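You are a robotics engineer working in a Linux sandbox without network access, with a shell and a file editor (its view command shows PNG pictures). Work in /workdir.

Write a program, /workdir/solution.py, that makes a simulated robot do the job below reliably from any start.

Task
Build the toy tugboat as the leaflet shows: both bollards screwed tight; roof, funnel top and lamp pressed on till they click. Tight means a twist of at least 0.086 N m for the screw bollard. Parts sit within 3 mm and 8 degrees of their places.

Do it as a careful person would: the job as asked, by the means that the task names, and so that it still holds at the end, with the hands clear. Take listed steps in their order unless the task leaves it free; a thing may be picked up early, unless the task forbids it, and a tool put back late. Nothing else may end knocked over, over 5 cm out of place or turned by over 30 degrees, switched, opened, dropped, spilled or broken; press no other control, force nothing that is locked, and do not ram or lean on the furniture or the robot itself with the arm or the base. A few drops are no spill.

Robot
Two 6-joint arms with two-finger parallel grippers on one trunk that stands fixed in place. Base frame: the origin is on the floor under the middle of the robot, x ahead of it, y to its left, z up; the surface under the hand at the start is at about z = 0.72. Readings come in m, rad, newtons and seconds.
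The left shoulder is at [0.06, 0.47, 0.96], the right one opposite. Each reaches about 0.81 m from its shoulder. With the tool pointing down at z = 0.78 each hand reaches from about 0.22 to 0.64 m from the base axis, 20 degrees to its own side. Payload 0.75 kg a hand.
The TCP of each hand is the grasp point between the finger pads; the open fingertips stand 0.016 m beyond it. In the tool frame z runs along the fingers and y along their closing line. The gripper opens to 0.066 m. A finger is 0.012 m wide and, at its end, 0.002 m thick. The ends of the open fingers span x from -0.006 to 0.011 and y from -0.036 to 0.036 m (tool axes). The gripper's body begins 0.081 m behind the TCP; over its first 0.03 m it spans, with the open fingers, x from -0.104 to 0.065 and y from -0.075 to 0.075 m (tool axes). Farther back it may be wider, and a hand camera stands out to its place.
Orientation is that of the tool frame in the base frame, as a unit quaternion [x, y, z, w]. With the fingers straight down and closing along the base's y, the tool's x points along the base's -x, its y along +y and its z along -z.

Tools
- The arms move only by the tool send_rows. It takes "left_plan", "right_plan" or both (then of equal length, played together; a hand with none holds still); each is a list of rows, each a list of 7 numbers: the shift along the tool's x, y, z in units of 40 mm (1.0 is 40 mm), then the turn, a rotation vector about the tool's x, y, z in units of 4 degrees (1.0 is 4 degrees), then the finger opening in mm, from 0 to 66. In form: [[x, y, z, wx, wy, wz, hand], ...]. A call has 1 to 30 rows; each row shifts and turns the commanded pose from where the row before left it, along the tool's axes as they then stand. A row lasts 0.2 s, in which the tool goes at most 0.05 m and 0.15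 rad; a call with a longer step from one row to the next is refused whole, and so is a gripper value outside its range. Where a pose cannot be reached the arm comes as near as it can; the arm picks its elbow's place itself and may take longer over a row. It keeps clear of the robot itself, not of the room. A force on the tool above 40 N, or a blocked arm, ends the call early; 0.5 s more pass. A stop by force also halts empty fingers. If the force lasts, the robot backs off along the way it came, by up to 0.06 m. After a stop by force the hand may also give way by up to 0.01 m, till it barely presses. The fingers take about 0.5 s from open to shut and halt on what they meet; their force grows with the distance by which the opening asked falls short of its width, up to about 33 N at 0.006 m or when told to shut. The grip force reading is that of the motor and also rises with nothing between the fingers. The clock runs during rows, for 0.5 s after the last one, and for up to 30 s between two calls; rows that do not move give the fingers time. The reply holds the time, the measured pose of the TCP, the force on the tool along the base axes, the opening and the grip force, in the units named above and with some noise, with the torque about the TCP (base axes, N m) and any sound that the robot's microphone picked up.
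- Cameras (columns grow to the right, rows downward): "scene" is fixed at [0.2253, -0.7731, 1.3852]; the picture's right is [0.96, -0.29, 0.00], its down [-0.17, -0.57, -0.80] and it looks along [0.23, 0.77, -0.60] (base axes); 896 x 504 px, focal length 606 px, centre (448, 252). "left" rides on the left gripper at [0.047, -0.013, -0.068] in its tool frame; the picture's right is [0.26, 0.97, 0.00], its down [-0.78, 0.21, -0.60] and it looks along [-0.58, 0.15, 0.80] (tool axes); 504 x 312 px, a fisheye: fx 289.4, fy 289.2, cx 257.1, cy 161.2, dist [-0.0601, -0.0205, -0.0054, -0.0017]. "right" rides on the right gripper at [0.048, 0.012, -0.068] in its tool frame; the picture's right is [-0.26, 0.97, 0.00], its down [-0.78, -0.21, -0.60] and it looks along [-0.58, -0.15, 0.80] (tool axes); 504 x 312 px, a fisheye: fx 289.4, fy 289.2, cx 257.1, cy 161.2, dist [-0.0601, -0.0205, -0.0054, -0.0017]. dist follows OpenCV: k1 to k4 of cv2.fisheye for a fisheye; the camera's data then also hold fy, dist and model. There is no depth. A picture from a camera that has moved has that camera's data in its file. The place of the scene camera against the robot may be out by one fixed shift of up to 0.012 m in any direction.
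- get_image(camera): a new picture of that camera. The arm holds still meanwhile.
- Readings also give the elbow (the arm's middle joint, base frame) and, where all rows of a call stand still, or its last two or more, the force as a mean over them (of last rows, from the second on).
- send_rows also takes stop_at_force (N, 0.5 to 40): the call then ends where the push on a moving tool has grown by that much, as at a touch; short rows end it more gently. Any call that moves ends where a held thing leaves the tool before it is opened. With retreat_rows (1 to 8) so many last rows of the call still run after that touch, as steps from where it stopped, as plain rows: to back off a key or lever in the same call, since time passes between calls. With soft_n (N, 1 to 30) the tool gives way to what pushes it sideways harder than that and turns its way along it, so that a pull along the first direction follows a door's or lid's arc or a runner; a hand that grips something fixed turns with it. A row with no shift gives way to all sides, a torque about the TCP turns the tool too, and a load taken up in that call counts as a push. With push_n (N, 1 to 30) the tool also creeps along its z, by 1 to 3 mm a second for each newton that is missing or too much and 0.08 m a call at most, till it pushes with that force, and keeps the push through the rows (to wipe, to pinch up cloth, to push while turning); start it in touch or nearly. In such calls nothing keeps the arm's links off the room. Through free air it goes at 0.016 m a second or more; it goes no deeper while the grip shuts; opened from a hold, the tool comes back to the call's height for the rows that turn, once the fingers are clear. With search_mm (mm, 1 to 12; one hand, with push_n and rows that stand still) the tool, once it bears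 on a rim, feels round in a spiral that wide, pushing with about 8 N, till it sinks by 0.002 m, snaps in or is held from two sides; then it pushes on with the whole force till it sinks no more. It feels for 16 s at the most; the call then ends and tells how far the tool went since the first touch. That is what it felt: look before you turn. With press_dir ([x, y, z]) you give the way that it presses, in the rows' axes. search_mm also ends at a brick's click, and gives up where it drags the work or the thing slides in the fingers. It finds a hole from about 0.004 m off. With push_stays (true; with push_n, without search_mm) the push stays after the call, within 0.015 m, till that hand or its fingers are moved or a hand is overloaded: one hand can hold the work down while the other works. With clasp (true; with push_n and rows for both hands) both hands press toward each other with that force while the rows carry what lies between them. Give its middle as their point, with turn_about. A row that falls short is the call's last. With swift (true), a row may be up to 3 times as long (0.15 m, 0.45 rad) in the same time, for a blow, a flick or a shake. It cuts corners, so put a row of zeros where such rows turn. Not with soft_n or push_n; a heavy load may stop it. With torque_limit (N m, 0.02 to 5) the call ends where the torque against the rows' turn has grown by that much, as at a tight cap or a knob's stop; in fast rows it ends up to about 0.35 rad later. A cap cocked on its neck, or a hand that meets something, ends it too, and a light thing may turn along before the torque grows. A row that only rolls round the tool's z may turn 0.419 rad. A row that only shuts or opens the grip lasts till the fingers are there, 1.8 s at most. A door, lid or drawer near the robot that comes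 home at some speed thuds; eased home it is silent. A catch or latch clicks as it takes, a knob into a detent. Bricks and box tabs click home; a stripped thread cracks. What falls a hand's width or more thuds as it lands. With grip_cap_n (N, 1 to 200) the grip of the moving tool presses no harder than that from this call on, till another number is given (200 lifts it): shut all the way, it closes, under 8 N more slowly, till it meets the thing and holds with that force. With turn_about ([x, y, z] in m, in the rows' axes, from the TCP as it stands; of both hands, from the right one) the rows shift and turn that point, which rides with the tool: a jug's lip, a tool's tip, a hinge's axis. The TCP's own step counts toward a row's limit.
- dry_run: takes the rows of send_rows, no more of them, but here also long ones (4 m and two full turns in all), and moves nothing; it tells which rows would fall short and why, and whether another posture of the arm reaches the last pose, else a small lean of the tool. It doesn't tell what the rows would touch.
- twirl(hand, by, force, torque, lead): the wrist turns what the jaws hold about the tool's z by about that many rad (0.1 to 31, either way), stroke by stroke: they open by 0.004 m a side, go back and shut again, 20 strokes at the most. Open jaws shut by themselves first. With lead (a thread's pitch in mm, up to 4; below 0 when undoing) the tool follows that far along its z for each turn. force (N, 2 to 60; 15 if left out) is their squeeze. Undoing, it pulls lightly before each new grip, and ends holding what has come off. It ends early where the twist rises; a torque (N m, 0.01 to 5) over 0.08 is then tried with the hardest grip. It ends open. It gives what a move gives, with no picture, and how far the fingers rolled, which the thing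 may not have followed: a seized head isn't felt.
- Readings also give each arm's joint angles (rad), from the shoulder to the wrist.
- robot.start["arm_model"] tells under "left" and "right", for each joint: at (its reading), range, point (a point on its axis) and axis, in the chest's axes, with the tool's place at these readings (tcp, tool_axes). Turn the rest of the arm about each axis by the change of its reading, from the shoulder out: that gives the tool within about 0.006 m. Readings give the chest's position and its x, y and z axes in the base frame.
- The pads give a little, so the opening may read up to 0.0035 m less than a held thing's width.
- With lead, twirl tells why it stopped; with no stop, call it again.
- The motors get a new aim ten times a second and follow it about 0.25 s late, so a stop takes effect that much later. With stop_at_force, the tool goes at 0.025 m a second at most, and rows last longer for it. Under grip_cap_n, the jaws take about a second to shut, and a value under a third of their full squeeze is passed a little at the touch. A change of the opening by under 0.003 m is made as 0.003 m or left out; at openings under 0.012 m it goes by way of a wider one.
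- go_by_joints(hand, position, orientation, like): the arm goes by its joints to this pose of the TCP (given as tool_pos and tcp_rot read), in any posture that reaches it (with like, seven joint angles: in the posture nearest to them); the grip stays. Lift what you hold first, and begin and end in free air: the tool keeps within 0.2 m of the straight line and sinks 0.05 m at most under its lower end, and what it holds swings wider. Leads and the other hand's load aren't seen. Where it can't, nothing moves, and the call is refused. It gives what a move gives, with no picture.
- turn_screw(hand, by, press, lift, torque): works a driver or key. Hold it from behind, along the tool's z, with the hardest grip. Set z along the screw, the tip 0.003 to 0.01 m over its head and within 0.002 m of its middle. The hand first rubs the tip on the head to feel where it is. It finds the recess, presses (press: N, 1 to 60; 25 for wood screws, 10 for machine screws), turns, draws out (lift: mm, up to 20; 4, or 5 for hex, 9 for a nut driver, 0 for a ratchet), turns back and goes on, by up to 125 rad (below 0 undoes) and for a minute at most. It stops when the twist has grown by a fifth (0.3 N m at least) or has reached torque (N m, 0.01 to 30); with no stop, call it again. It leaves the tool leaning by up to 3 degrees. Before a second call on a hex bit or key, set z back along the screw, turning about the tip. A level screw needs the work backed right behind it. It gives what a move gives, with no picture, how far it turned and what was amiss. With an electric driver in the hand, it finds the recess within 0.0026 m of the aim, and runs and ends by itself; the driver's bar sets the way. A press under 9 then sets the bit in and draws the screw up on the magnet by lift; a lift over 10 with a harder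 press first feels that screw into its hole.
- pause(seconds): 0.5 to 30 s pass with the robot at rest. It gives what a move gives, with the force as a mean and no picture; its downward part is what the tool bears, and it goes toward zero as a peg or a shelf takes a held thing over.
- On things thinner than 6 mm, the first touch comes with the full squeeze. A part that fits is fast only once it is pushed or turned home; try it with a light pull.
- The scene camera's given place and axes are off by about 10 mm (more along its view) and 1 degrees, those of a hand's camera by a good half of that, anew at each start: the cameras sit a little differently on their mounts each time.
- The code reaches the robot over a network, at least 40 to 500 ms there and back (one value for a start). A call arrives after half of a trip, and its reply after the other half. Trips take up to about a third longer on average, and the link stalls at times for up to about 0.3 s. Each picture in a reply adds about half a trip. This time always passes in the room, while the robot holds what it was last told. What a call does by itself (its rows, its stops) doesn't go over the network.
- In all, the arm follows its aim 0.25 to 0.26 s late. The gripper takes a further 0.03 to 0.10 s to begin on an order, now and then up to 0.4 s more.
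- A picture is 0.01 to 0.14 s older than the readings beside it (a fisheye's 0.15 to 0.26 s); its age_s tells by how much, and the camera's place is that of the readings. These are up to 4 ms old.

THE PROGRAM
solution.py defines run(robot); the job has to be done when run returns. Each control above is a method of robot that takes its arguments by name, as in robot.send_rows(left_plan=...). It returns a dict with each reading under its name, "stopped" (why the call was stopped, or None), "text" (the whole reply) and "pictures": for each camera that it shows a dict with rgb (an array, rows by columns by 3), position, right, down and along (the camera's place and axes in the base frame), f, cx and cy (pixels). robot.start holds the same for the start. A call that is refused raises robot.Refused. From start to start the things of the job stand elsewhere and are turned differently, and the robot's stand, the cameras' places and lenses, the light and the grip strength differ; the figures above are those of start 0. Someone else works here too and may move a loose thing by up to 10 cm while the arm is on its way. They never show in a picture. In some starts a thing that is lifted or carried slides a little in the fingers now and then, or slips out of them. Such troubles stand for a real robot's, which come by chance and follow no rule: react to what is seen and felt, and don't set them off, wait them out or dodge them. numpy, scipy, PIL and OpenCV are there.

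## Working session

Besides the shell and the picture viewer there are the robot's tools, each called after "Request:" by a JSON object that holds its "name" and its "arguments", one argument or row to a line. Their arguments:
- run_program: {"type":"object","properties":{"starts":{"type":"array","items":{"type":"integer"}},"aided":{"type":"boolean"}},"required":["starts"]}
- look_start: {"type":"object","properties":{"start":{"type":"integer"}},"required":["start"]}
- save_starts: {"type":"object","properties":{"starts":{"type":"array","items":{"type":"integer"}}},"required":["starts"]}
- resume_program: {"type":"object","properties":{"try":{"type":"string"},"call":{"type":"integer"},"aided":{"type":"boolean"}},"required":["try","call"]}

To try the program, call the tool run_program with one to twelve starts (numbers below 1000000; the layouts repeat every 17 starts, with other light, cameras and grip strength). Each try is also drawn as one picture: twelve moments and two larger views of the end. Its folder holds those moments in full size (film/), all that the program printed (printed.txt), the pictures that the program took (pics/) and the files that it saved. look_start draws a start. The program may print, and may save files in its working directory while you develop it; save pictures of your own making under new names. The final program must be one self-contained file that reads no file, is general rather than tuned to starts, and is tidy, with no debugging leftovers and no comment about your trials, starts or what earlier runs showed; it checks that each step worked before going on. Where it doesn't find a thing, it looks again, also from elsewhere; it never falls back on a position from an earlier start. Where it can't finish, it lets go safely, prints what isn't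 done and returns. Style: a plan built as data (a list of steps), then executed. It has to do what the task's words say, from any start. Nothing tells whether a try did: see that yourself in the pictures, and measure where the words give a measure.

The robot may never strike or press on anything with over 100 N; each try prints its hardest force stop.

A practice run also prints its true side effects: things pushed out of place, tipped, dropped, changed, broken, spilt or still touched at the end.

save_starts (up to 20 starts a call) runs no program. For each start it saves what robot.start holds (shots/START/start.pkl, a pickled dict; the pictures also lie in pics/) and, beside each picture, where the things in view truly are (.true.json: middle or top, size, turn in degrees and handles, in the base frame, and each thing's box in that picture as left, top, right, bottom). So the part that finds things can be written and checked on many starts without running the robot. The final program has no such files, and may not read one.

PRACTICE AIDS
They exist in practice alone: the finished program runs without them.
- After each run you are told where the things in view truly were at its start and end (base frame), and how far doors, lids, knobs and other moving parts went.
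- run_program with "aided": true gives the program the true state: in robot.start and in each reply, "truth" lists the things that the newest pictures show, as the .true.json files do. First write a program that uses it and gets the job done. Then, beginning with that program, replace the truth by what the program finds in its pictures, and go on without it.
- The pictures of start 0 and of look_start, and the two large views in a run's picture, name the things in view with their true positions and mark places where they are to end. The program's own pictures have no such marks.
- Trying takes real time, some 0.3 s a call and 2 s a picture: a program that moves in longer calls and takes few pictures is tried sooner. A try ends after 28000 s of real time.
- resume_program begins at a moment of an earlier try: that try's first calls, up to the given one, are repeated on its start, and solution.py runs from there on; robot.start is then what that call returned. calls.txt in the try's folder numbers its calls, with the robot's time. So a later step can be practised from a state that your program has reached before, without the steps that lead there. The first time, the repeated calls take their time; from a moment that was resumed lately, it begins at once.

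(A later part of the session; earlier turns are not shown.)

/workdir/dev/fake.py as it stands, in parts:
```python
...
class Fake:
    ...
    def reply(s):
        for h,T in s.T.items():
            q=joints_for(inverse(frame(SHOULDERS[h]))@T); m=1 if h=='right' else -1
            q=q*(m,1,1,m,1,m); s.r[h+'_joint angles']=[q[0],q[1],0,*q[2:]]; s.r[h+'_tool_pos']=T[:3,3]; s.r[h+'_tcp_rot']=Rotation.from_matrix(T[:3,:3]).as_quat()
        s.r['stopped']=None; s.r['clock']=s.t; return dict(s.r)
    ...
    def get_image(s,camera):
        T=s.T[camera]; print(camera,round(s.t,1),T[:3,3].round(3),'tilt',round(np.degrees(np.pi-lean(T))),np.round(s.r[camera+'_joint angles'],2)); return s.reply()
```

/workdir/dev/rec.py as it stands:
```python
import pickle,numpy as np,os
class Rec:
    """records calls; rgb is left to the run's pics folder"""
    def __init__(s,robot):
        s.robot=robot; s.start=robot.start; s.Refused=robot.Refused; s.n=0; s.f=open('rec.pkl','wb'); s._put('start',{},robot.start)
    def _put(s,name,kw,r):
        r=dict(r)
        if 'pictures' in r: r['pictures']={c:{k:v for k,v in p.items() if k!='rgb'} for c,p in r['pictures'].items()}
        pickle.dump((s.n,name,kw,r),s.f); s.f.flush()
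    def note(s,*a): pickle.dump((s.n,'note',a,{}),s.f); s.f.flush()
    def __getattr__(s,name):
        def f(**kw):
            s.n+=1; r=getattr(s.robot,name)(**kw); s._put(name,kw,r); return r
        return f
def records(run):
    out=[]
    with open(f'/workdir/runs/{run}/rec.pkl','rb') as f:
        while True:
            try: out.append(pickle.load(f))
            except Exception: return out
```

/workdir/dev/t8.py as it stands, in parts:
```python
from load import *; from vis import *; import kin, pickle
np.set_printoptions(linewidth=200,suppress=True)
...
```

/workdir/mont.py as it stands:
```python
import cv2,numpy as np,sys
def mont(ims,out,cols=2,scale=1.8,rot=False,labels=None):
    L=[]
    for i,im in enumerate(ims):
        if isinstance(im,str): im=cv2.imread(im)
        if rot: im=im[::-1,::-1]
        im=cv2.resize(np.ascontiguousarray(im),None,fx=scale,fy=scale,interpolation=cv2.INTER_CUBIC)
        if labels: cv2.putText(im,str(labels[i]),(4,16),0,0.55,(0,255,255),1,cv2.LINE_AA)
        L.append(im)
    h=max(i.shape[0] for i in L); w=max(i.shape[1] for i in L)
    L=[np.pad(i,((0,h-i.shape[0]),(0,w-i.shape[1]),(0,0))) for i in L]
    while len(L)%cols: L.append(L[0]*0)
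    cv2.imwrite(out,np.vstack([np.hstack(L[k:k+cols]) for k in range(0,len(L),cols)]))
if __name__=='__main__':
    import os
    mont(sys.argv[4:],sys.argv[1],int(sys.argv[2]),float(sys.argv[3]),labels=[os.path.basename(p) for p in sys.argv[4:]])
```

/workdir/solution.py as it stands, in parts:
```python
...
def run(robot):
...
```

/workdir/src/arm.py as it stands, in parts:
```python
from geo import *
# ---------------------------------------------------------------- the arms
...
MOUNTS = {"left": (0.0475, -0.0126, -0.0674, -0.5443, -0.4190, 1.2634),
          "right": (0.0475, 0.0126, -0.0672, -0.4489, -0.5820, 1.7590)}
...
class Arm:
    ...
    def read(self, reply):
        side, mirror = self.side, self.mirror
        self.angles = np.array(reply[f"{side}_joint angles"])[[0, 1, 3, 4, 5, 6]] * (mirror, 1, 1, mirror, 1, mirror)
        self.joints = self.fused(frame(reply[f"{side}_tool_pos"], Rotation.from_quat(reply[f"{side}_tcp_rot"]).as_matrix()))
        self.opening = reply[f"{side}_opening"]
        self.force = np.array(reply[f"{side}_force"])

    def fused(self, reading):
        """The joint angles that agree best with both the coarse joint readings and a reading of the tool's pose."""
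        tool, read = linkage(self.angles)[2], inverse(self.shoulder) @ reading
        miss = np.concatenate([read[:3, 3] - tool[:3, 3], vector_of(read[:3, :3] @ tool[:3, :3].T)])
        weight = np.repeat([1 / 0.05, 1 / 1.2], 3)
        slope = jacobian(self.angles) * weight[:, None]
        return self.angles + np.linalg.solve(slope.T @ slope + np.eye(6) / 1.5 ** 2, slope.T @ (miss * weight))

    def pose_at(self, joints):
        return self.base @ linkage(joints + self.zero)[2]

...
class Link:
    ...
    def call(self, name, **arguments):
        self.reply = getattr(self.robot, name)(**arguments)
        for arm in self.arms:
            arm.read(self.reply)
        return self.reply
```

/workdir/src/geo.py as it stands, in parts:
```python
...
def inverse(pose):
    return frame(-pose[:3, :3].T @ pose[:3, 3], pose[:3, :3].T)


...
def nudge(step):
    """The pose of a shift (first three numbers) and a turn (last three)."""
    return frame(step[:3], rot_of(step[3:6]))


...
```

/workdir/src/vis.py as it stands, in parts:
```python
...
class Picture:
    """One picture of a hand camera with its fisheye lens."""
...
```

Request:
{"name": "run_program", "arguments": {
  "starts": [0,1,2,3,4,5,6,7,8],
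  "aided": true
}}

```text
start 0: the program crashed; ended at 7 s after 5 calls; force stops 0; side effects: none; picture: runs/009_start0/film.png
truly, at the start (base frame, m): ballast weight middle [0.657, 0.278, 0.738], turned -46.0 degrees; ballast weight middle [0.437, 0.101, 0.738], turned 76.0 degrees; toy tug deck middle [0.405, -0.065, 0.737], turned -89.0 degrees; toy tug cabin middle [0.643, -0.291, 0.771], turned 94.0 degrees; wheelhouse middle [0.535, -0.27, 0.746], turned -88.0 degrees; red funnel ring middle [0.399, -0.253, 0.735], turned 101.0 degrees; white funnel ring middle [0.462, -0.255, 0.735], turned 86.0 degrees; red funnel ring middle [0.614, -0.373, 0.735], turned -7.0 degrees; toy mast middle [0.375, -0.292, 0.761], turned -83.0 degrees; pennant middle [0.366, -0.332, 0.737], turned 140.0 degrees; life ring middle [0.408, 0.252, 0.733], turned -85.0 degrees; toy barrel middle [0.519, 0.124, 0.742], turned -102.0 degrees; life ring middle [0.47, 0.157, 0.733], turned 39.0 degrees; toy barrel middle [0.37, 0.118, 0.742], turned -95.0 degrees; paddle wheel middle [0.61, 0.18, 0.751], turned -76.0 degrees; screw bollard middle [0.475, 0.266, 0.738], turned 16.0 degrees
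truly, at the end (base frame, m): ballast weight middle [0.657, 0.278, 0.738], turned -46.0 degrees; ballast weight middle [0.437, 0.101, 0.738], turned 76.0 degrees; toy tug deck middle [0.405, -0.065, 0.737], turned -89.0 degrees; toy tug cabin middle [0.643, -0.291, 0.771], turned 94.0 degrees; wheelhouse middle [0.535, -0.27, 0.746], turned -88.0 degrees; red funnel ring middle [0.399, -0.253, 0.735], turned 101.0 degrees; white funnel ring middle [0.462, -0.255, 0.735], turned 86.0 degrees; red funnel ring middle [0.614, -0.373, 0.735], turned -7.0 degrees; toy mast middle [0.375, -0.292, 0.761], turned -83.0 degrees; pennant middle [0.366, -0.332, 0.737], turned 140.0 degrees; life ring middle [0.408, 0.252, 0.733], turned -85.0 degrees; toy barrel middle [0.519, 0.124, 0.742], turned -102.0 degrees; life ring middle [0.47, 0.157, 0.733], turned 39.0 degrees; toy barrel middle [0.37, 0.118, 0.742], turned -95.0 degrees; paddle wheel middle [0.61, 0.18, 0.751], turned -76.0 degrees; screw bollard middle [0.475, 0.266, 0.738], turned 16.0 degrees
Traceback (most recent call last):
  File "solution.py", line 25, in run
    pic(a,'over')
    ~~~^^^^^^^^^^
  File "solution.py", line 18, in pic
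    link.call('get_image',camera=a.side); robot.note('pic',a.side,tag)
    ~~~~~~~~~^^^^^^^^^^^^^^^^^^^^^^^^^^^
  File "/workdir/src/arm.py", line 234, in call
    arm.read(self.reply)
    ~~~~~~~~^^^^^^^^^^^^
  File "/workdir/src/arm.py", line 82, in read
    self.angles = np.array(reply[f"{side}_joint angles"])[[0, 1, 3, 4, 5, 6]] * (mirror, 1, 1, mirror, 1, mirror)
                           ~~~~~^^^^^^^^^^^^^^^^^^^^^^^^
KeyError: 'right_joint angles'

start 1: the program crashed; ended at 6 s after 5 calls; force stops 0; side effects: none; picture: runs/009_start1/film.png
truly, at the start (base frame, m): ballast weight middle [0.569, 0.376, 0.738], turned 92.0 degrees; ballast weight middle [0.345, 0.267, 0.738], turned 82.0 degrees; toy tug deck middle [0.355, 0.035, 0.737], turned -89.0 degrees; toy tug cabin middle [0.582, -0.277, 0.771], turned 68.0 degrees; wheelhouse middle [0.485, -0.17, 0.746], turned -88.0 degrees; red funnel ring middle [0.389, -0.212, 0.735], turned -137.0 degrees; white funnel ring middle [0.287, -0.132, 0.735], turned -12.0 degrees; red funnel ring middle [0.374, -0.286, 0.735], turned 46.0 degrees; toy mast middle [0.325, -0.192, 0.761], turned -83.0 degrees; pennant middle [0.594, -0.143, 0.737], turned -27.0 degrees; life ring middle [0.356, 0.377, 0.733], turned -117.0 degrees; toy barrel middle [0.523, 0.228, 0.742], turned -24.0 degrees; life ring middle [0.411, 0.339, 0.733], turned -21.0 degrees; toy barrel middle [0.3, 0.311, 0.742], turned -54.0 degrees; paddle wheel middle [0.487, 0.299, 0.751], turned -34.0 degrees; screw bollard middle [0.285, 0.38, 0.738], turned -15.0 degrees
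truly, at the end (base frame, m): ballast weight middle [0.569, 0.376, 0.738], turned 92.0 degrees; ballast weight middle [0.345, 0.267, 0.738], turned 82.0 degrees; toy tug deck middle [0.355, 0.035, 0.737], turned -89.0 degrees; toy tug cabin middle [0.582, -0.277, 0.771], turned 68.0 degrees; wheelhouse middle [0.485, -0.17, 0.746], turned -88.0 degrees; red funnel ring middle [0.389, -0.212, 0.735], turned -137.0 degrees; white funnel ring middle [0.287, -0.132, 0.735], turned -12.0 degrees; red funnel ring middle [0.374, -0.286, 0.735], turned 46.0 degrees; toy mast middle [0.325, -0.192, 0.761], turned -83.0 degrees; pennant middle [0.594, -0.143, 0.737], turned -27.0 degrees; life ring middle [0.356, 0.377, 0.733], turned -117.0 degrees; toy barrel middle [0.523, 0.228, 0.742], turned -24.0 degrees; life ring middle [0.411, 0.339, 0.733], turned -21.0 degrees; toy barrel middle [0.3, 0.311, 0.742], turned -54.0 degrees; paddle wheel middle [0.487, 0.299, 0.751], turned -34.0 degrees; screw bollard middle [0.285, 0.38, 0.738], turned -15.0 degrees
Traceback (most recent call last):
  File "solution.py", line 25, in run
    pic(a,'over')
    ~~~^^^^^^^^^^
  File "solution.py", line 18, in pic
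    link.call('get_image',camera=a.side); robot.note('pic',a.side,tag)
    ~~~~~~~~~^^^^^^^^^^^^^^^^^^^^^^^^^^^
  File "/workdir/src/arm.py", line 234, in call
    arm.read(self.reply)
    ~~~~~~~~^^^^^^^^^^^^
  File "/workdir/src/arm.py", line 82, in read
    self.angles = np.array(reply[f"{side}_joint angles"])[[0, 1, 3, 4, 5, 6]] * (mirror, 1, 1, mirror, 1, mirror)
                           ~~~~~^^^^^^^^^^^^^^^^^^^^^^^^
KeyError: 'right_joint angles'

start 2: the program crashed; ended at 5 s after 5 calls; force stops 0; side effects: none; picture: runs/009_start2/film.png
truly, at the start (base frame, m): ballast weight middle [0.56, 0.228, 0.738], turned -50.0 degrees; ballast weight middle [0.505, 0.298, 0.738], turned 143.0 degrees; toy tug deck middle [0.305, 0.085, 0.737], turned -89.0 degrees; toy tug cabin middle [0.534, -0.188, 0.771], turned -126.0 degrees; wheelhouse middle [0.564, -0.022, 0.746], turned -97.0 degrees; red funnel ring middle [0.464, -0.098, 0.735], turned 79.0 degrees; white funnel ring middle [0.377, -0.206, 0.735], turned -84.0 degrees; red funnel ring middle [0.297, -0.239, 0.735], turned -114.0 degrees; toy mast middle [0.275, -0.142, 0.761], turned -83.0 degrees; pennant middle [0.232, -0.257, 0.737], turned 94.0 degrees; life ring middle [0.512, 0.426, 0.733], turned 161.0 degrees; toy barrel middle [0.427, 0.288, 0.742], turned -32.0 degrees; life ring middle [0.261, 0.328, 0.733], turned -161.0 degrees; toy barrel middle [0.443, 0.333, 0.742], turned 110.0 degrees; paddle wheel middle [0.342, 0.297, 0.751], turned 179.0 degrees; screw bollard middle [0.335, 0.426, 0.738], turned 132.0 degrees
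truly, at the end (base frame, m): ballast weight middle [0.56, 0.228, 0.738], turned -50.0 degrees; ballast weight middle [0.505, 0.298, 0.738], turned 143.0 degrees; toy tug deck middle [0.305, 0.085, 0.737], turned -89.0 degrees; toy tug cabin middle [0.534, -0.188, 0.771], turned -126.0 degrees; wheelhouse middle [0.564, -0.022, 0.746], turned -97.0 degrees; red funnel ring middle [0.464, -0.098, 0.735], turned 79.0 degrees; white funnel ring middle [0.377, -0.206, 0.735], turned -84.0 degrees; red funnel ring middle [0.297, -0.239, 0.735], turned -114.0 degrees; toy mast middle [0.275, -0.142, 0.761], turned -83.0 degrees; pennant middle [0.232, -0.257, 0.737], turned 94.0 degrees; life ring middle [0.512, 0.426, 0.733], turned 161.0 degrees; toy barrel middle [0.427, 0.288, 0.742], turned -32.0 degrees; life ring middle [0.261, 0.328, 0.733], turned -161.0 degrees; toy barrel middle [0.443, 0.333, 0.742], turned 110.0 degrees; paddle wheel middle [0.342, 0.297, 0.751], turned 179.0 degrees; screw bollard middle [0.335, 0.426, 0.738], turned 132.0 degrees
Traceback (most recent call last):
  File "solution.py", line 25, in run
    pic(a,'over')
    ~~~^^^^^^^^^^
  File "solution.py", line 18, in pic
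    link.call('get_image',camera=a.side); robot.note('pic',a.side,tag)
    ~~~~~~~~~^^^^^^^^^^^^^^^^^^^^^^^^^^^
  File "/workdir/src/arm.py", line 234, in call
    arm.read(self.reply)
    ~~~~~~~~^^^^^^^^^^^^
  File "/workdir/src/arm.py", line 82, in read
    self.angles = np.array(reply[f"{side}_joint angles"])[[0, 1, 3, 4, 5, 6]] * (mirror, 1, 1, mirror, 1, mirror)
                           ~~~~~^^^^^^^^^^^^^^^^^^^^^^^^
KeyError: 'right_joint angles'

start 3: the program crashed; ended at 7 s after 5 calls; force stops 0; side effects: none; picture: runs/009_start3/film.png
truly, at the start (base frame, m): ballast weight middle [0.297, 0.378, 0.738], turned -10.0 degrees; ballast weight middle [0.453, 0.274, 0.738], turned -101.0 degrees; toy tug deck middle [0.355, 0.035, 0.737], turned -89.0 degrees; toy tug cabin middle [0.575, -0.23, 0.771], turned -88.0 degrees; wheelhouse middle [0.395, -0.146, 0.746], turned -171.0 degrees; red funnel ring middle [0.281, -0.19, 0.735], turned -113.0 degrees; white funnel ring middle [0.28, -0.287, 0.735], turned 59.0 degrees; red funnel ring middle [0.608, -0.084, 0.735], turned -30.0 degrees; toy mast middle [0.325, -0.192, 0.761], turned -83.0 degrees; pennant middle [0.453, -0.162, 0.737], turned 50.0 degrees; life ring middle [0.353, 0.37, 0.733], turned -30.0 degrees; toy barrel middle [0.555, 0.247, 0.742], turned 93.0 degrees; life ring middle [0.399, 0.264, 0.733], turned 136.0 degrees; toy barrel middle [0.332, 0.286, 0.742], turned 87.0 degrees; paddle wheel middle [0.534, 0.327, 0.751], turned 25.0 degrees; screw bollard middle [0.607, 0.196, 0.738], turned -49.0 degrees
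truly, at the end (base frame, m): ballast weight middle [0.297, 0.378, 0.738], turned -10.0 degrees; ballast weight middle [0.453, 0.274, 0.738], turned -101.0 degrees; toy tug deck middle [0.355, 0.035, 0.737], turned -89.0 degrees; toy tug cabin middle [0.575, -0.23, 0.771], turned -88.0 degrees; wheelhouse middle [0.395, -0.146, 0.746], turned -171.0 degrees; red funnel ring middle [0.281, -0.19, 0.735], turned -113.0 degrees; white funnel ring middle [0.28, -0.287, 0.735], turned 59.0 degrees; red funnel ring middle [0.608, -0.084, 0.735], turned -30.0 degrees; toy mast middle [0.325, -0.192, 0.761], turned -83.0 degrees; pennant middle [0.453, -0.162, 0.737], turned 50.0 degrees; life ring middle [0.353, 0.37, 0.733], turned -30.0 degrees; toy barrel middle [0.555, 0.247, 0.742], turned 93.0 degrees; life ring middle [0.399, 0.264, 0.733], turned 136.0 degrees; toy barrel middle [0.332, 0.286, 0.742], turned 87.0 degrees; paddle wheel middle [0.534, 0.327, 0.751], turned 25.0 degrees; screw bollard middle [0.607, 0.196, 0.738], turned -49.0 degrees
Traceback (most recent call last):
  File "solution.py", line 25, in run
    pic(a,'over')
    ~~~^^^^^^^^^^
  File "solution.py", line 18, in pic
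    link.call('get_image',camera=a.side); robot.note('pic',a.side,tag)
    ~~~~~~~~~^^^^^^^^^^^^^^^^^^^^^^^^^^^
  File "/workdir/src/arm.py", line 234, in call
    arm.read(self.reply)
    ~~~~~~~~^^^^^^^^^^^^
  File "/workdir/src/arm.py", line 82, in read
    self.angles = np.array(reply[f"{side}_joint angles"])[[0, 1, 3, 4, 5, 6]] * (mirror, 1, 1, mirror, 1, mirror)
                           ~~~~~^^^^^^^^^^^^^^^^^^^^^^^^
KeyError: 'right_joint angles'

start 4: the program crashed; ended at 6 s after 5 calls; force stops 0; side effects: none; picture: runs/009_start4/film.png
truly, at the start (base frame, m): ballast weight middle [0.59, 0.372, 0.738], turned 28.0 degrees; ballast weight middle [0.353, 0.279, 0.738], turned -167.0 degrees; toy tug deck middle [0.405, 0.035, 0.737], turned -89.0 degrees; toy tug cabin middle [0.625, -0.23, 0.771], turned -88.0 degrees; wheelhouse middle [0.547, -0.192, 0.746], turned -1.0 degrees; red funnel ring middle [0.455, -0.155, 0.735], turned -86.0 degrees; white funnel ring middle [0.458, -0.265, 0.735], turned 72.0 degrees; red funnel ring middle [0.404, -0.279, 0.735], turned -176.0 degrees; toy mast middle [0.375, -0.192, 0.761], turned -83.0 degrees; pennant middle [0.348, -0.243, 0.737], turned -55.0 degrees; life ring middle [0.38, 0.345, 0.733], turned -91.0 degrees; toy barrel middle [0.378, 0.234, 0.742], turned 37.0 degrees; life ring middle [0.436, 0.28, 0.733], turned 70.0 degrees; toy barrel middle [0.556, 0.32, 0.742], turned -20.0 degrees; paddle wheel middle [0.62, 0.292, 0.751], turned -18.0 degrees; screw bollard middle [0.51, 0.363, 0.738], turned -120.0 degrees
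truly, at the end (base frame, m): ballast weight middle [0.59, 0.372, 0.738], turned 28.0 degrees; ballast weight middle [0.353, 0.279, 0.738], turned -167.0 degrees; toy tug deck middle [0.405, 0.035, 0.737], turned -89.0 degrees; toy tug cabin middle [0.625, -0.23, 0.771], turned -88.0 degrees; wheelhouse middle [0.547, -0.192, 0.746], turned -1.0 degrees; red funnel ring middle [0.455, -0.155, 0.735], turned -86.0 degrees; white funnel ring middle [0.458, -0.265, 0.735], turned 72.0 degrees; red funnel ring middle [0.404, -0.279, 0.735], turned -176.0 degrees; toy mast middle [0.375, -0.192, 0.761], turned -83.0 degrees; pennant middle [0.348, -0.243, 0.737], turned -55.0 degrees; life ring middle [0.38, 0.345, 0.733], turned -91.0 degrees; toy barrel middle [0.378, 0.234, 0.742], turned 37.0 degrees; life ring middle [0.436, 0.28, 0.733], turned 70.0 degrees; toy barrel middle [0.556, 0.32, 0.742], turned -20.0 degrees; paddle wheel middle [0.62, 0.292, 0.751], turned -18.0 degrees; screw bollard middle [0.51, 0.363, 0.738], turned -120.0 degrees
Traceback (most recent call last):
  File "solution.py", line 25, in run
    pic(a,'over')
    ~~~^^^^^^^^^^
  File "solution.py", line 18, in pic
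    link.call('get_image',camera=a.side); robot.note('pic',a.side,tag)
    ~~~~~~~~~^^^^^^^^^^^^^^^^^^^^^^^^^^^
  File "/workdir/src/arm.py", line 234, in call
    arm.read(self.reply)
    ~~~~~~~~^^^^^^^^^^^^
  File "/workdir/src/arm.py", line 82, in read
    self.angles = np.array(reply[f"{side}_joint angles"])[[0, 1, 3, 4, 5, 6]] * (mirror, 1, 1, mirror, 1, mirror)
                           ~~~~~^^^^^^^^^^^^^^^^^^^^^^^^
KeyError: 'right_joint angles'

start 5: the program crashed; ended at 8 s after 5 calls; force stops 0; side effects: none; picture: runs/009_start5/film.png
truly, at the start (base frame, m): ballast weight middle [0.552, -0.019, 0.738], turned 179.0 degrees; ballast weight middle [0.388, 0.139, 0.738], turned 5.0 degrees; toy tug deck middle [0.305, -0.115, 0.737], turned -89.0 degrees; toy tug cabin middle [0.538, -0.407, 0.771], turned 121.0 degrees; wheelhouse middle [0.435, -0.32, 0.746], turned -88.0 degrees; red funnel ring middle [0.548, -0.299, 0.735], turned -75.0 degrees; white funnel ring middle [0.355, -0.429, 0.735], turned -89.0 degrees; red funnel ring middle [0.391, -0.373, 0.735], turned -99.0 degrees; toy mast middle [0.275, -0.342, 0.761], turned -83.0 degrees; pennant middle [0.338, -0.339, 0.737], turned 134.0 degrees; life ring middle [0.405, 0.199, 0.733], turned -137.0 degrees; toy barrel middle [0.344, 0.109, 0.742], turned 0.0 degrees; life ring middle [0.28, 0.127, 0.733], turned -83.0 degrees; toy barrel middle [0.27, 0.068, 0.742], turned -95.0 degrees; paddle wheel middle [0.525, 0.165, 0.751], turned -89.0 degrees; screw bollard middle [0.501, 0.22, 0.738], turned 5.0 degrees
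truly, at the end (base frame, m): ballast weight middle [0.552, -0.019, 0.738], turned 179.0 degrees; ballast weight middle [0.388, 0.139, 0.738], turned 5.0 degrees; toy tug deck middle [0.305, -0.115, 0.737], turned -89.0 degrees; toy tug cabin middle [0.538, -0.407, 0.771], turned 121.0 degrees; wheelhouse middle [0.435, -0.32, 0.746], turned -88.0 degrees; red funnel ring middle [0.548, -0.299, 0.735], turned -75.0 degrees; white funnel ring middle [0.355, -0.429, 0.735], turned -89.0 degrees; red funnel ring middle [0.391, -0.373, 0.735], turned -99.0 degrees; toy mast middle [0.275, -0.342, 0.761], turned -83.0 degrees; pennant middle [0.338, -0.339, 0.737], turned 134.0 degrees; life ring middle [0.405, 0.199, 0.733], turned -137.0 degrees; toy barrel middle [0.344, 0.109, 0.742], turned 0.0 degrees; life ring middle [0.28, 0.127, 0.733], turned -83.0 degrees; toy barrel middle [0.27, 0.068, 0.742], turned -95.0 degrees; paddle wheel middle [0.525, 0.165, 0.751], turned -89.0 degrees; screw bollard middle [0.501, 0.22, 0.738], turned 5.0 degrees
Traceback (most recent call last):
  File "solution.py", line 25, in run
    pic(a,'over')
    ~~~^^^^^^^^^^
  File "solution.py", line 18, in pic
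    link.call('get_image',camera=a.side); robot.note('pic',a.side,tag)
    ~~~~~~~~~^^^^^^^^^^^^^^^^^^^^^^^^^^^
  File "/workdir/src/arm.py", line 234, in call
    arm.read(self.reply)
    ~~~~~~~~^^^^^^^^^^^^
  File "/workdir/src/arm.py", line 82, in read
    self.angles = np.array(reply[f"{side}_joint angles"])[[0, 1, 3, 4, 5, 6]] * (mirror, 1, 1, mirror, 1, mirror)
                           ~~~~~^^^^^^^^^^^^^^^^^^^^^^^^
KeyError: 'right_joint angles'

start 6: the program crashed; ended at 6 s after 5 calls; force stops 0; side effects: none; picture: runs/009_start6/film.png
truly, at the start (base frame, m): ballast weight middle [0.439, 0.4, 0.738], turned -72.0 degrees; ballast weight middle [0.494, 0.351, 0.738], turned 28.0 degrees; toy tug deck middle [0.355, 0.085, 0.737], turned -89.0 degrees; toy tug cabin middle [0.604, -0.178, 0.771], turned 75.0 degrees; wheelhouse middle [0.316, -0.208, 0.746], turned 53.0 degrees; red funnel ring middle [0.603, 0.049, 0.735], turned 18.0 degrees; white funnel ring middle [0.422, -0.245, 0.735], turned 5.0 degrees; red funnel ring middle [0.418, -0.161, 0.735], turned -124.0 degrees; toy mast middle [0.325, -0.142, 0.761], turned -83.0 degrees; pennant middle [0.31, -0.073, 0.737], turned -3.0 degrees; life ring middle [0.33, 0.395, 0.733], turned -91.0 degrees; toy barrel middle [0.38, 0.268, 0.742], turned -95.0 degrees; life ring middle [0.344, 0.335, 0.733], turned 62.0 degrees; toy barrel middle [0.297, 0.308, 0.742], turned -17.0 degrees; paddle wheel middle [0.55, 0.337, 0.751], turned 1.0 degrees; screw bollard middle [0.611, 0.42, 0.738], turned 32.0 degrees
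truly, at the end (base frame, m): ballast weight middle [0.439, 0.4, 0.738], turned -72.0 degrees; ballast weight middle [0.494, 0.351, 0.738], turned 28.0 degrees; toy tug deck middle [0.355, 0.085, 0.737], turned -89.0 degrees; toy tug cabin middle [0.604, -0.178, 0.771], turned 75.0 degrees; wheelhouse middle [0.316, -0.208, 0.746], turned 53.0 degrees; red funnel ring middle [0.603, 0.049, 0.735], turned 18.0 degrees; white funnel ring middle [0.422, -0.245, 0.735], turned 5.0 degrees; red funnel ring middle [0.418, -0.161, 0.735], turned -124.0 degrees; toy mast middle [0.325, -0.142, 0.761], turned -83.0 degrees; pennant middle [0.31, -0.073, 0.737], turned -3.0 degrees; life ring middle [0.33, 0.395, 0.733], turned -91.0 degrees; toy barrel middle [0.38, 0.268, 0.742], turned -95.0 degrees; life ring middle [0.344, 0.335, 0.733], turned 62.0 degrees; toy barrel middle [0.297, 0.308, 0.742], turned -17.0 degrees; paddle wheel middle [0.55, 0.337, 0.751], turned 1.0 degrees; screw bollard middle [0.611, 0.42, 0.738], turned 32.0 degrees
Traceback (most recent call last):
  File "solution.py", line 25, in run
    pic(a,'over')
    ~~~^^^^^^^^^^
  File "solution.py", line 18, in pic
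    link.call('get_image',camera=a.side); robot.note('pic',a.side,tag)
    ~~~~~~~~~^^^^^^^^^^^^^^^^^^^^^^^^^^^
  File "/workdir/src/arm.py", line 234, in call
    arm.read(self.reply)
    ~~~~~~~~^^^^^^^^^^^^
  File "/workdir/src/arm.py", line 82, in read
    self.angles = np.array(reply[f"{side}_joint angles"])[[0, 1, 3, 4, 5, 6]] * (mirror, 1, 1, mirror, 1, mirror)
                           ~~~~~^^^^^^^^^^^^^^^^^^^^^^^^
KeyError: 'right_joint angles'

start 7: the program crashed; ended at 8 s after 5 calls; force stops 0; side effects: none; picture: runs/009_start7/film.png
truly, at the start (base frame, m): ballast weight middle [0.466, 0.221, 0.738], turned 65.0 degrees; ballast weight middle [0.435, 0.125, 0.738], turned -84.0 degrees; toy tug deck middle [0.275, -0.079, 0.737], turned 101.0 degrees; toy tug cabin middle [0.525, -0.38, 0.771], turned -88.0 degrees; wheelhouse middle [0.457, -0.326, 0.746], turned -90.0 degrees; red funnel ring middle [0.352, -0.284, 0.735], turned -163.0 degrees; white funnel ring middle [0.373, -0.446, 0.735], turned -74.0 degrees; red funnel ring middle [0.322, -0.347, 0.735], turned -39.0 degrees; toy mast middle [0.275, -0.342, 0.761], turned -83.0 degrees; pennant middle [0.239, -0.386, 0.737], turned 65.0 degrees; life ring middle [0.28, 0.195, 0.733], turned -91.0 degrees; toy barrel middle [0.517, 0.078, 0.742], turned -145.0 degrees; life ring middle [0.401, 0.189, 0.733], turned -163.0 degrees; toy barrel middle [0.334, 0.096, 0.742], turned 125.0 degrees; paddle wheel middle [0.54, 0.158, 0.751], turned 172.0 degrees; screw bollard middle [0.341, 0.21, 0.738], turned -74.0 degrees
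truly, at the end (base frame, m): ballast weight middle [0.466, 0.221, 0.738], turned 65.0 degrees; ballast weight middle [0.435, 0.125, 0.738], turned -84.0 degrees; toy tug deck middle [0.275, -0.079, 0.737], turned 101.0 degrees; toy tug cabin middle [0.525, -0.38, 0.771], turned -88.0 degrees; wheelhouse middle [0.457, -0.326, 0.746], turned -90.0 degrees; red funnel ring middle [0.352, -0.284, 0.735], turned -163.0 degrees; white funnel ring middle [0.373, -0.446, 0.735], turned -74.0 degrees; red funnel ring middle [0.322, -0.347, 0.735], turned -39.0 degrees; toy mast middle [0.275, -0.342, 0.761], turned -83.0 degrees; pennant middle [0.239, -0.386, 0.737], turned 65.0 degrees; life ring middle [0.28, 0.195, 0.733], turned -91.0 degrees; toy barrel middle [0.517, 0.078, 0.742], turned -145.0 degrees; life ring middle [0.401, 0.189, 0.733], turned -163.0 degrees; toy barrel middle [0.334, 0.096, 0.742], turned 125.0 degrees; paddle wheel middle [0.54, 0.158, 0.751], turned 172.0 degrees; screw bollard middle [0.341, 0.21, 0.738], turned -74.0 degrees
Traceback (most recent call last):
  File "solution.py", line 25, in run
    pic(a,'over')
    ~~~^^^^^^^^^^
  File "solution.py", line 18, in pic
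    link.call('get_image',camera=a.side); robot.note('pic',a.side,tag)
    ~~~~~~~~~^^^^^^^^^^^^^^^^^^^^^^^^^^^
  File "/workdir/src/arm.py", line 234, in call
    arm.read(self.reply)
    ~~~~~~~~^^^^^^^^^^^^
  File "/workdir/src/arm.py", line 82, in read
    self.angles = np.array(reply[f"{side}_joint angles"])[[0, 1, 3, 4, 5, 6]] * (mirror, 1, 1, mirror, 1, mirror)
                           ~~~~~^^^^^^^^^^^^^^^^^^^^^^^^
KeyError: 'right_joint angles'

start 8: the program crashed; ended at 6 s after 5 calls; force stops 0; side effects: none; picture: runs/009_start8/film.png
truly, at the start (base frame, m): ballast weight middle [0.36, 0.244, 0.738], turned 27.0 degrees; ballast weight middle [0.547, 0.149, 0.738], turned 167.0 degrees; toy tug deck middle [0.355, -0.065, 0.737], turned -89.0 degrees; toy tug cabin middle [0.569, -0.323, 0.771], turned -65.0 degrees; wheelhouse middle [0.485, -0.27, 0.746], turned -88.0 degrees; red funnel ring middle [0.405, -0.255, 0.735], turned -86.0 degrees; white funnel ring middle [0.405, -0.379, 0.735], turned -89.0 degrees; red funnel ring middle [0.602, -0.212, 0.735], turned 152.0 degrees; toy mast middle [0.325, -0.292, 0.761], turned -83.0 degrees; pennant middle [0.387, -0.332, 0.737], turned -179.0 degrees; life ring middle [0.282, 0.278, 0.733], turned -165.0 degrees; toy barrel middle [0.343, 0.198, 0.742], turned 61.0 degrees; life ring middle [0.297, 0.135, 0.733], turned -35.0 degrees; toy barrel middle [0.479, 0.142, 0.742], turned -20.0 degrees; paddle wheel middle [0.575, 0.215, 0.751], turned -89.0 degrees; screw bollard middle [0.288, 0.21, 0.738], turned 57.0 degrees
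truly, at the end (base frame, m): ballast weight middle [0.36, 0.244, 0.738], turned 27.0 degrees; ballast weight middle [0.547, 0.149, 0.738], turned 167.0 degrees; toy tug deck middle [0.355, -0.065, 0.737], turned -89.0 degrees; toy tug cabin middle [0.569, -0.323, 0.771], turned -65.0 degrees; wheelhouse middle [0.485, -0.27, 0.746], turned -88.0 degrees; red funnel ring middle [0.405, -0.255, 0.735], turned -86.0 degrees; white funnel ring middle [0.405, -0.379, 0.735], turned -89.0 degrees; red funnel ring middle [0.602, -0.212, 0.735], turned 152.0 degrees; toy mast middle [0.325, -0.292, 0.761], turned -83.0 degrees; pennant middle [0.387, -0.332, 0.737], turned -179.0 degrees; life ring middle [0.282, 0.278, 0.733], turned -165.0 degrees; toy barrel middle [0.343, 0.198, 0.742], turned 61.0 degrees; life ring middle [0.297, 0.135, 0.733], turned -35.0 degrees; toy barrel middle [0.479, 0.142, 0.742], turned -20.0 degrees; paddle wheel middle [0.575, 0.215, 0.751], turned -89.0 degrees; screw bollard middle [0.288, 0.21, 0.738], turned 57.0 degrees
Traceback (most recent call last):
  File "solution.py", line 25, in run
    pic(a,'over')
    ~~~^^^^^^^^^^
  File "solution.py", line 18, in pic
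    link.call('get_image',camera=a.side); robot.note('pic',a.side,tag)
    ~~~~~~~~~^^^^^^^^^^^^^^^^^^^^^^^^^^^
  File "/workdir/src/arm.py", line 234, in call
    arm.read(self.reply)
    ~~~~~~~~^^^^^^^^^^^^
  File "/workdir/src/arm.py", line 82, in read
    self.angles = np.array(reply[f"{side}_joint angles"])[[0, 1, 3, 4, 5, 6]] * (mirror, 1, 1, mirror, 1, mirror)
                           ~~~~~^^^^^^^^^^^^^^^^^^^^^^^^
KeyError: 'right_joint angles'
```

```bash
cd /workdir; rm -rf runs/009_start*; python3 - <<'E'
s=open('src/arm.py').read()
s=s.replace("from geo import *","from vis import *")
s=s.replace('''    def pose_at(self, joints):''','''    def photograph(self):
        picture = Picture(self.link.robot.get_image(camera=self.side)["pictures"][self.side])
        self.joints = self.fused(picture.given @ inverse(self.nominal_mount))
        return picture

    def pose_at(self, joints):''')
open('src/arm.py','w').write(s)
s=open('solution.py').read()
s=s.replace("link.call('get_image',camera=a.side); robot.note('pic',a.side,tag)","a.photograph(); robot.note('pic',a.side,tag,a.joints,a.opening)")
open('solution.py','w').write(s)
s=open('dev/fake.py').read()
s=s.replace("np.round(s.r[camera+'_joint angles'],2)); return s.reply()","np.round(s.r[camera+'_joint angles'],2))\n        C=T@nudge(np.array(MOUNTS[camera])); return {'pictures':{camera:{**s.start['pictures'][camera],'position':C[:3,3],'right':C[:3,0],'down':C[:3,1],'along':C[:3,2]}}}")
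open('dev/fake.py','w').write(s)
E
cd /tmp/w; python3 -c "
import sys; sys.path[:0]=['/workdir','/workdir/dev']
from fake import *; import solution
for n in range(17): solution.run(Fake(n))" | grep -c .
```

```text
408
```

Request:
{"name": "run_program", "arguments": {
  "starts": [4],
  "aided": true
}}

```text
start 4: the program ran to its end; ended at 74 s after 56 calls; force stops 0; side effects: none; picture: runs/010_start4/film.png
truly, at the start (base frame, m): ballast weight middle [0.59, 0.372, 0.738], turned 28.0 degrees; ballast weight middle [0.353, 0.279, 0.738], turned -167.0 degrees; toy tug deck middle [0.405, 0.035, 0.737], turned -89.0 degrees; toy tug cabin middle [0.625, -0.23, 0.771], turned -88.0 degrees; wheelhouse middle [0.547, -0.192, 0.746], turned -1.0 degrees; red funnel ring middle [0.455, -0.155, 0.735], turned -86.0 degrees; white funnel ring middle [0.458, -0.265, 0.735], turned 72.0 degrees; red funnel ring middle [0.404, -0.279, 0.735], turned -176.0 degrees; toy mast middle [0.375, -0.192, 0.761], turned -83.0 degrees; pennant middle [0.348, -0.243, 0.737], turned -55.0 degrees; life ring middle [0.38, 0.345, 0.733], turned -91.0 degrees; toy barrel middle [0.378, 0.234, 0.742], turned 37.0 degrees; life ring middle [0.436, 0.28, 0.733], turned 70.0 degrees; toy barrel middle [0.556, 0.32, 0.742], turned -20.0 degrees; paddle wheel middle [0.62, 0.292, 0.751], turned -18.0 degrees; screw bollard middle [0.51, 0.363, 0.738], turned -120.0 degrees
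truly, at the end (base frame, m): ballast weight middle [0.59, 0.372, 0.738], turned 28.0 degrees; ballast weight middle [0.353, 0.279, 0.738], turned -167.0 degrees; toy tug deck middle [0.405, 0.035, 0.737], turned -89.0 degrees; toy tug cabin middle [0.625, -0.23, 0.771], turned -88.0 degrees; wheelhouse middle [0.547, -0.192, 0.746], turned -1.0 degrees; red funnel ring middle [0.455, -0.155, 0.735], turned -86.0 degrees; white funnel ring middle [0.458, -0.265, 0.735], turned 72.0 degrees; red funnel ring middle [0.404, -0.279, 0.735], turned -176.0 degrees; toy mast middle [0.375, -0.192, 0.761], turned -83.0 degrees; pennant middle [0.348, -0.243, 0.737], turned -55.0 degrees; life ring middle [0.38, 0.345, 0.733], turned -91.0 degrees; toy barrel middle [0.378, 0.234, 0.742], turned 37.0 degrees; life ring middle [0.436, 0.28, 0.733], turned 70.0 degrees; toy barrel middle [0.556, 0.32, 0.742], turned -20.0 degrees; paddle wheel middle [0.62, 0.292, 0.751], turned -18.0 degrees; screw bollard middle [0.51, 0.363, 0.738], turned -120.0 degrees
```

```bash
cd /workdir; python3 mont.py v/a.png 4 0.85 $(ls runs/010_start4/pics/*.png | grep -v /000_)
```

```text
(no output)
```

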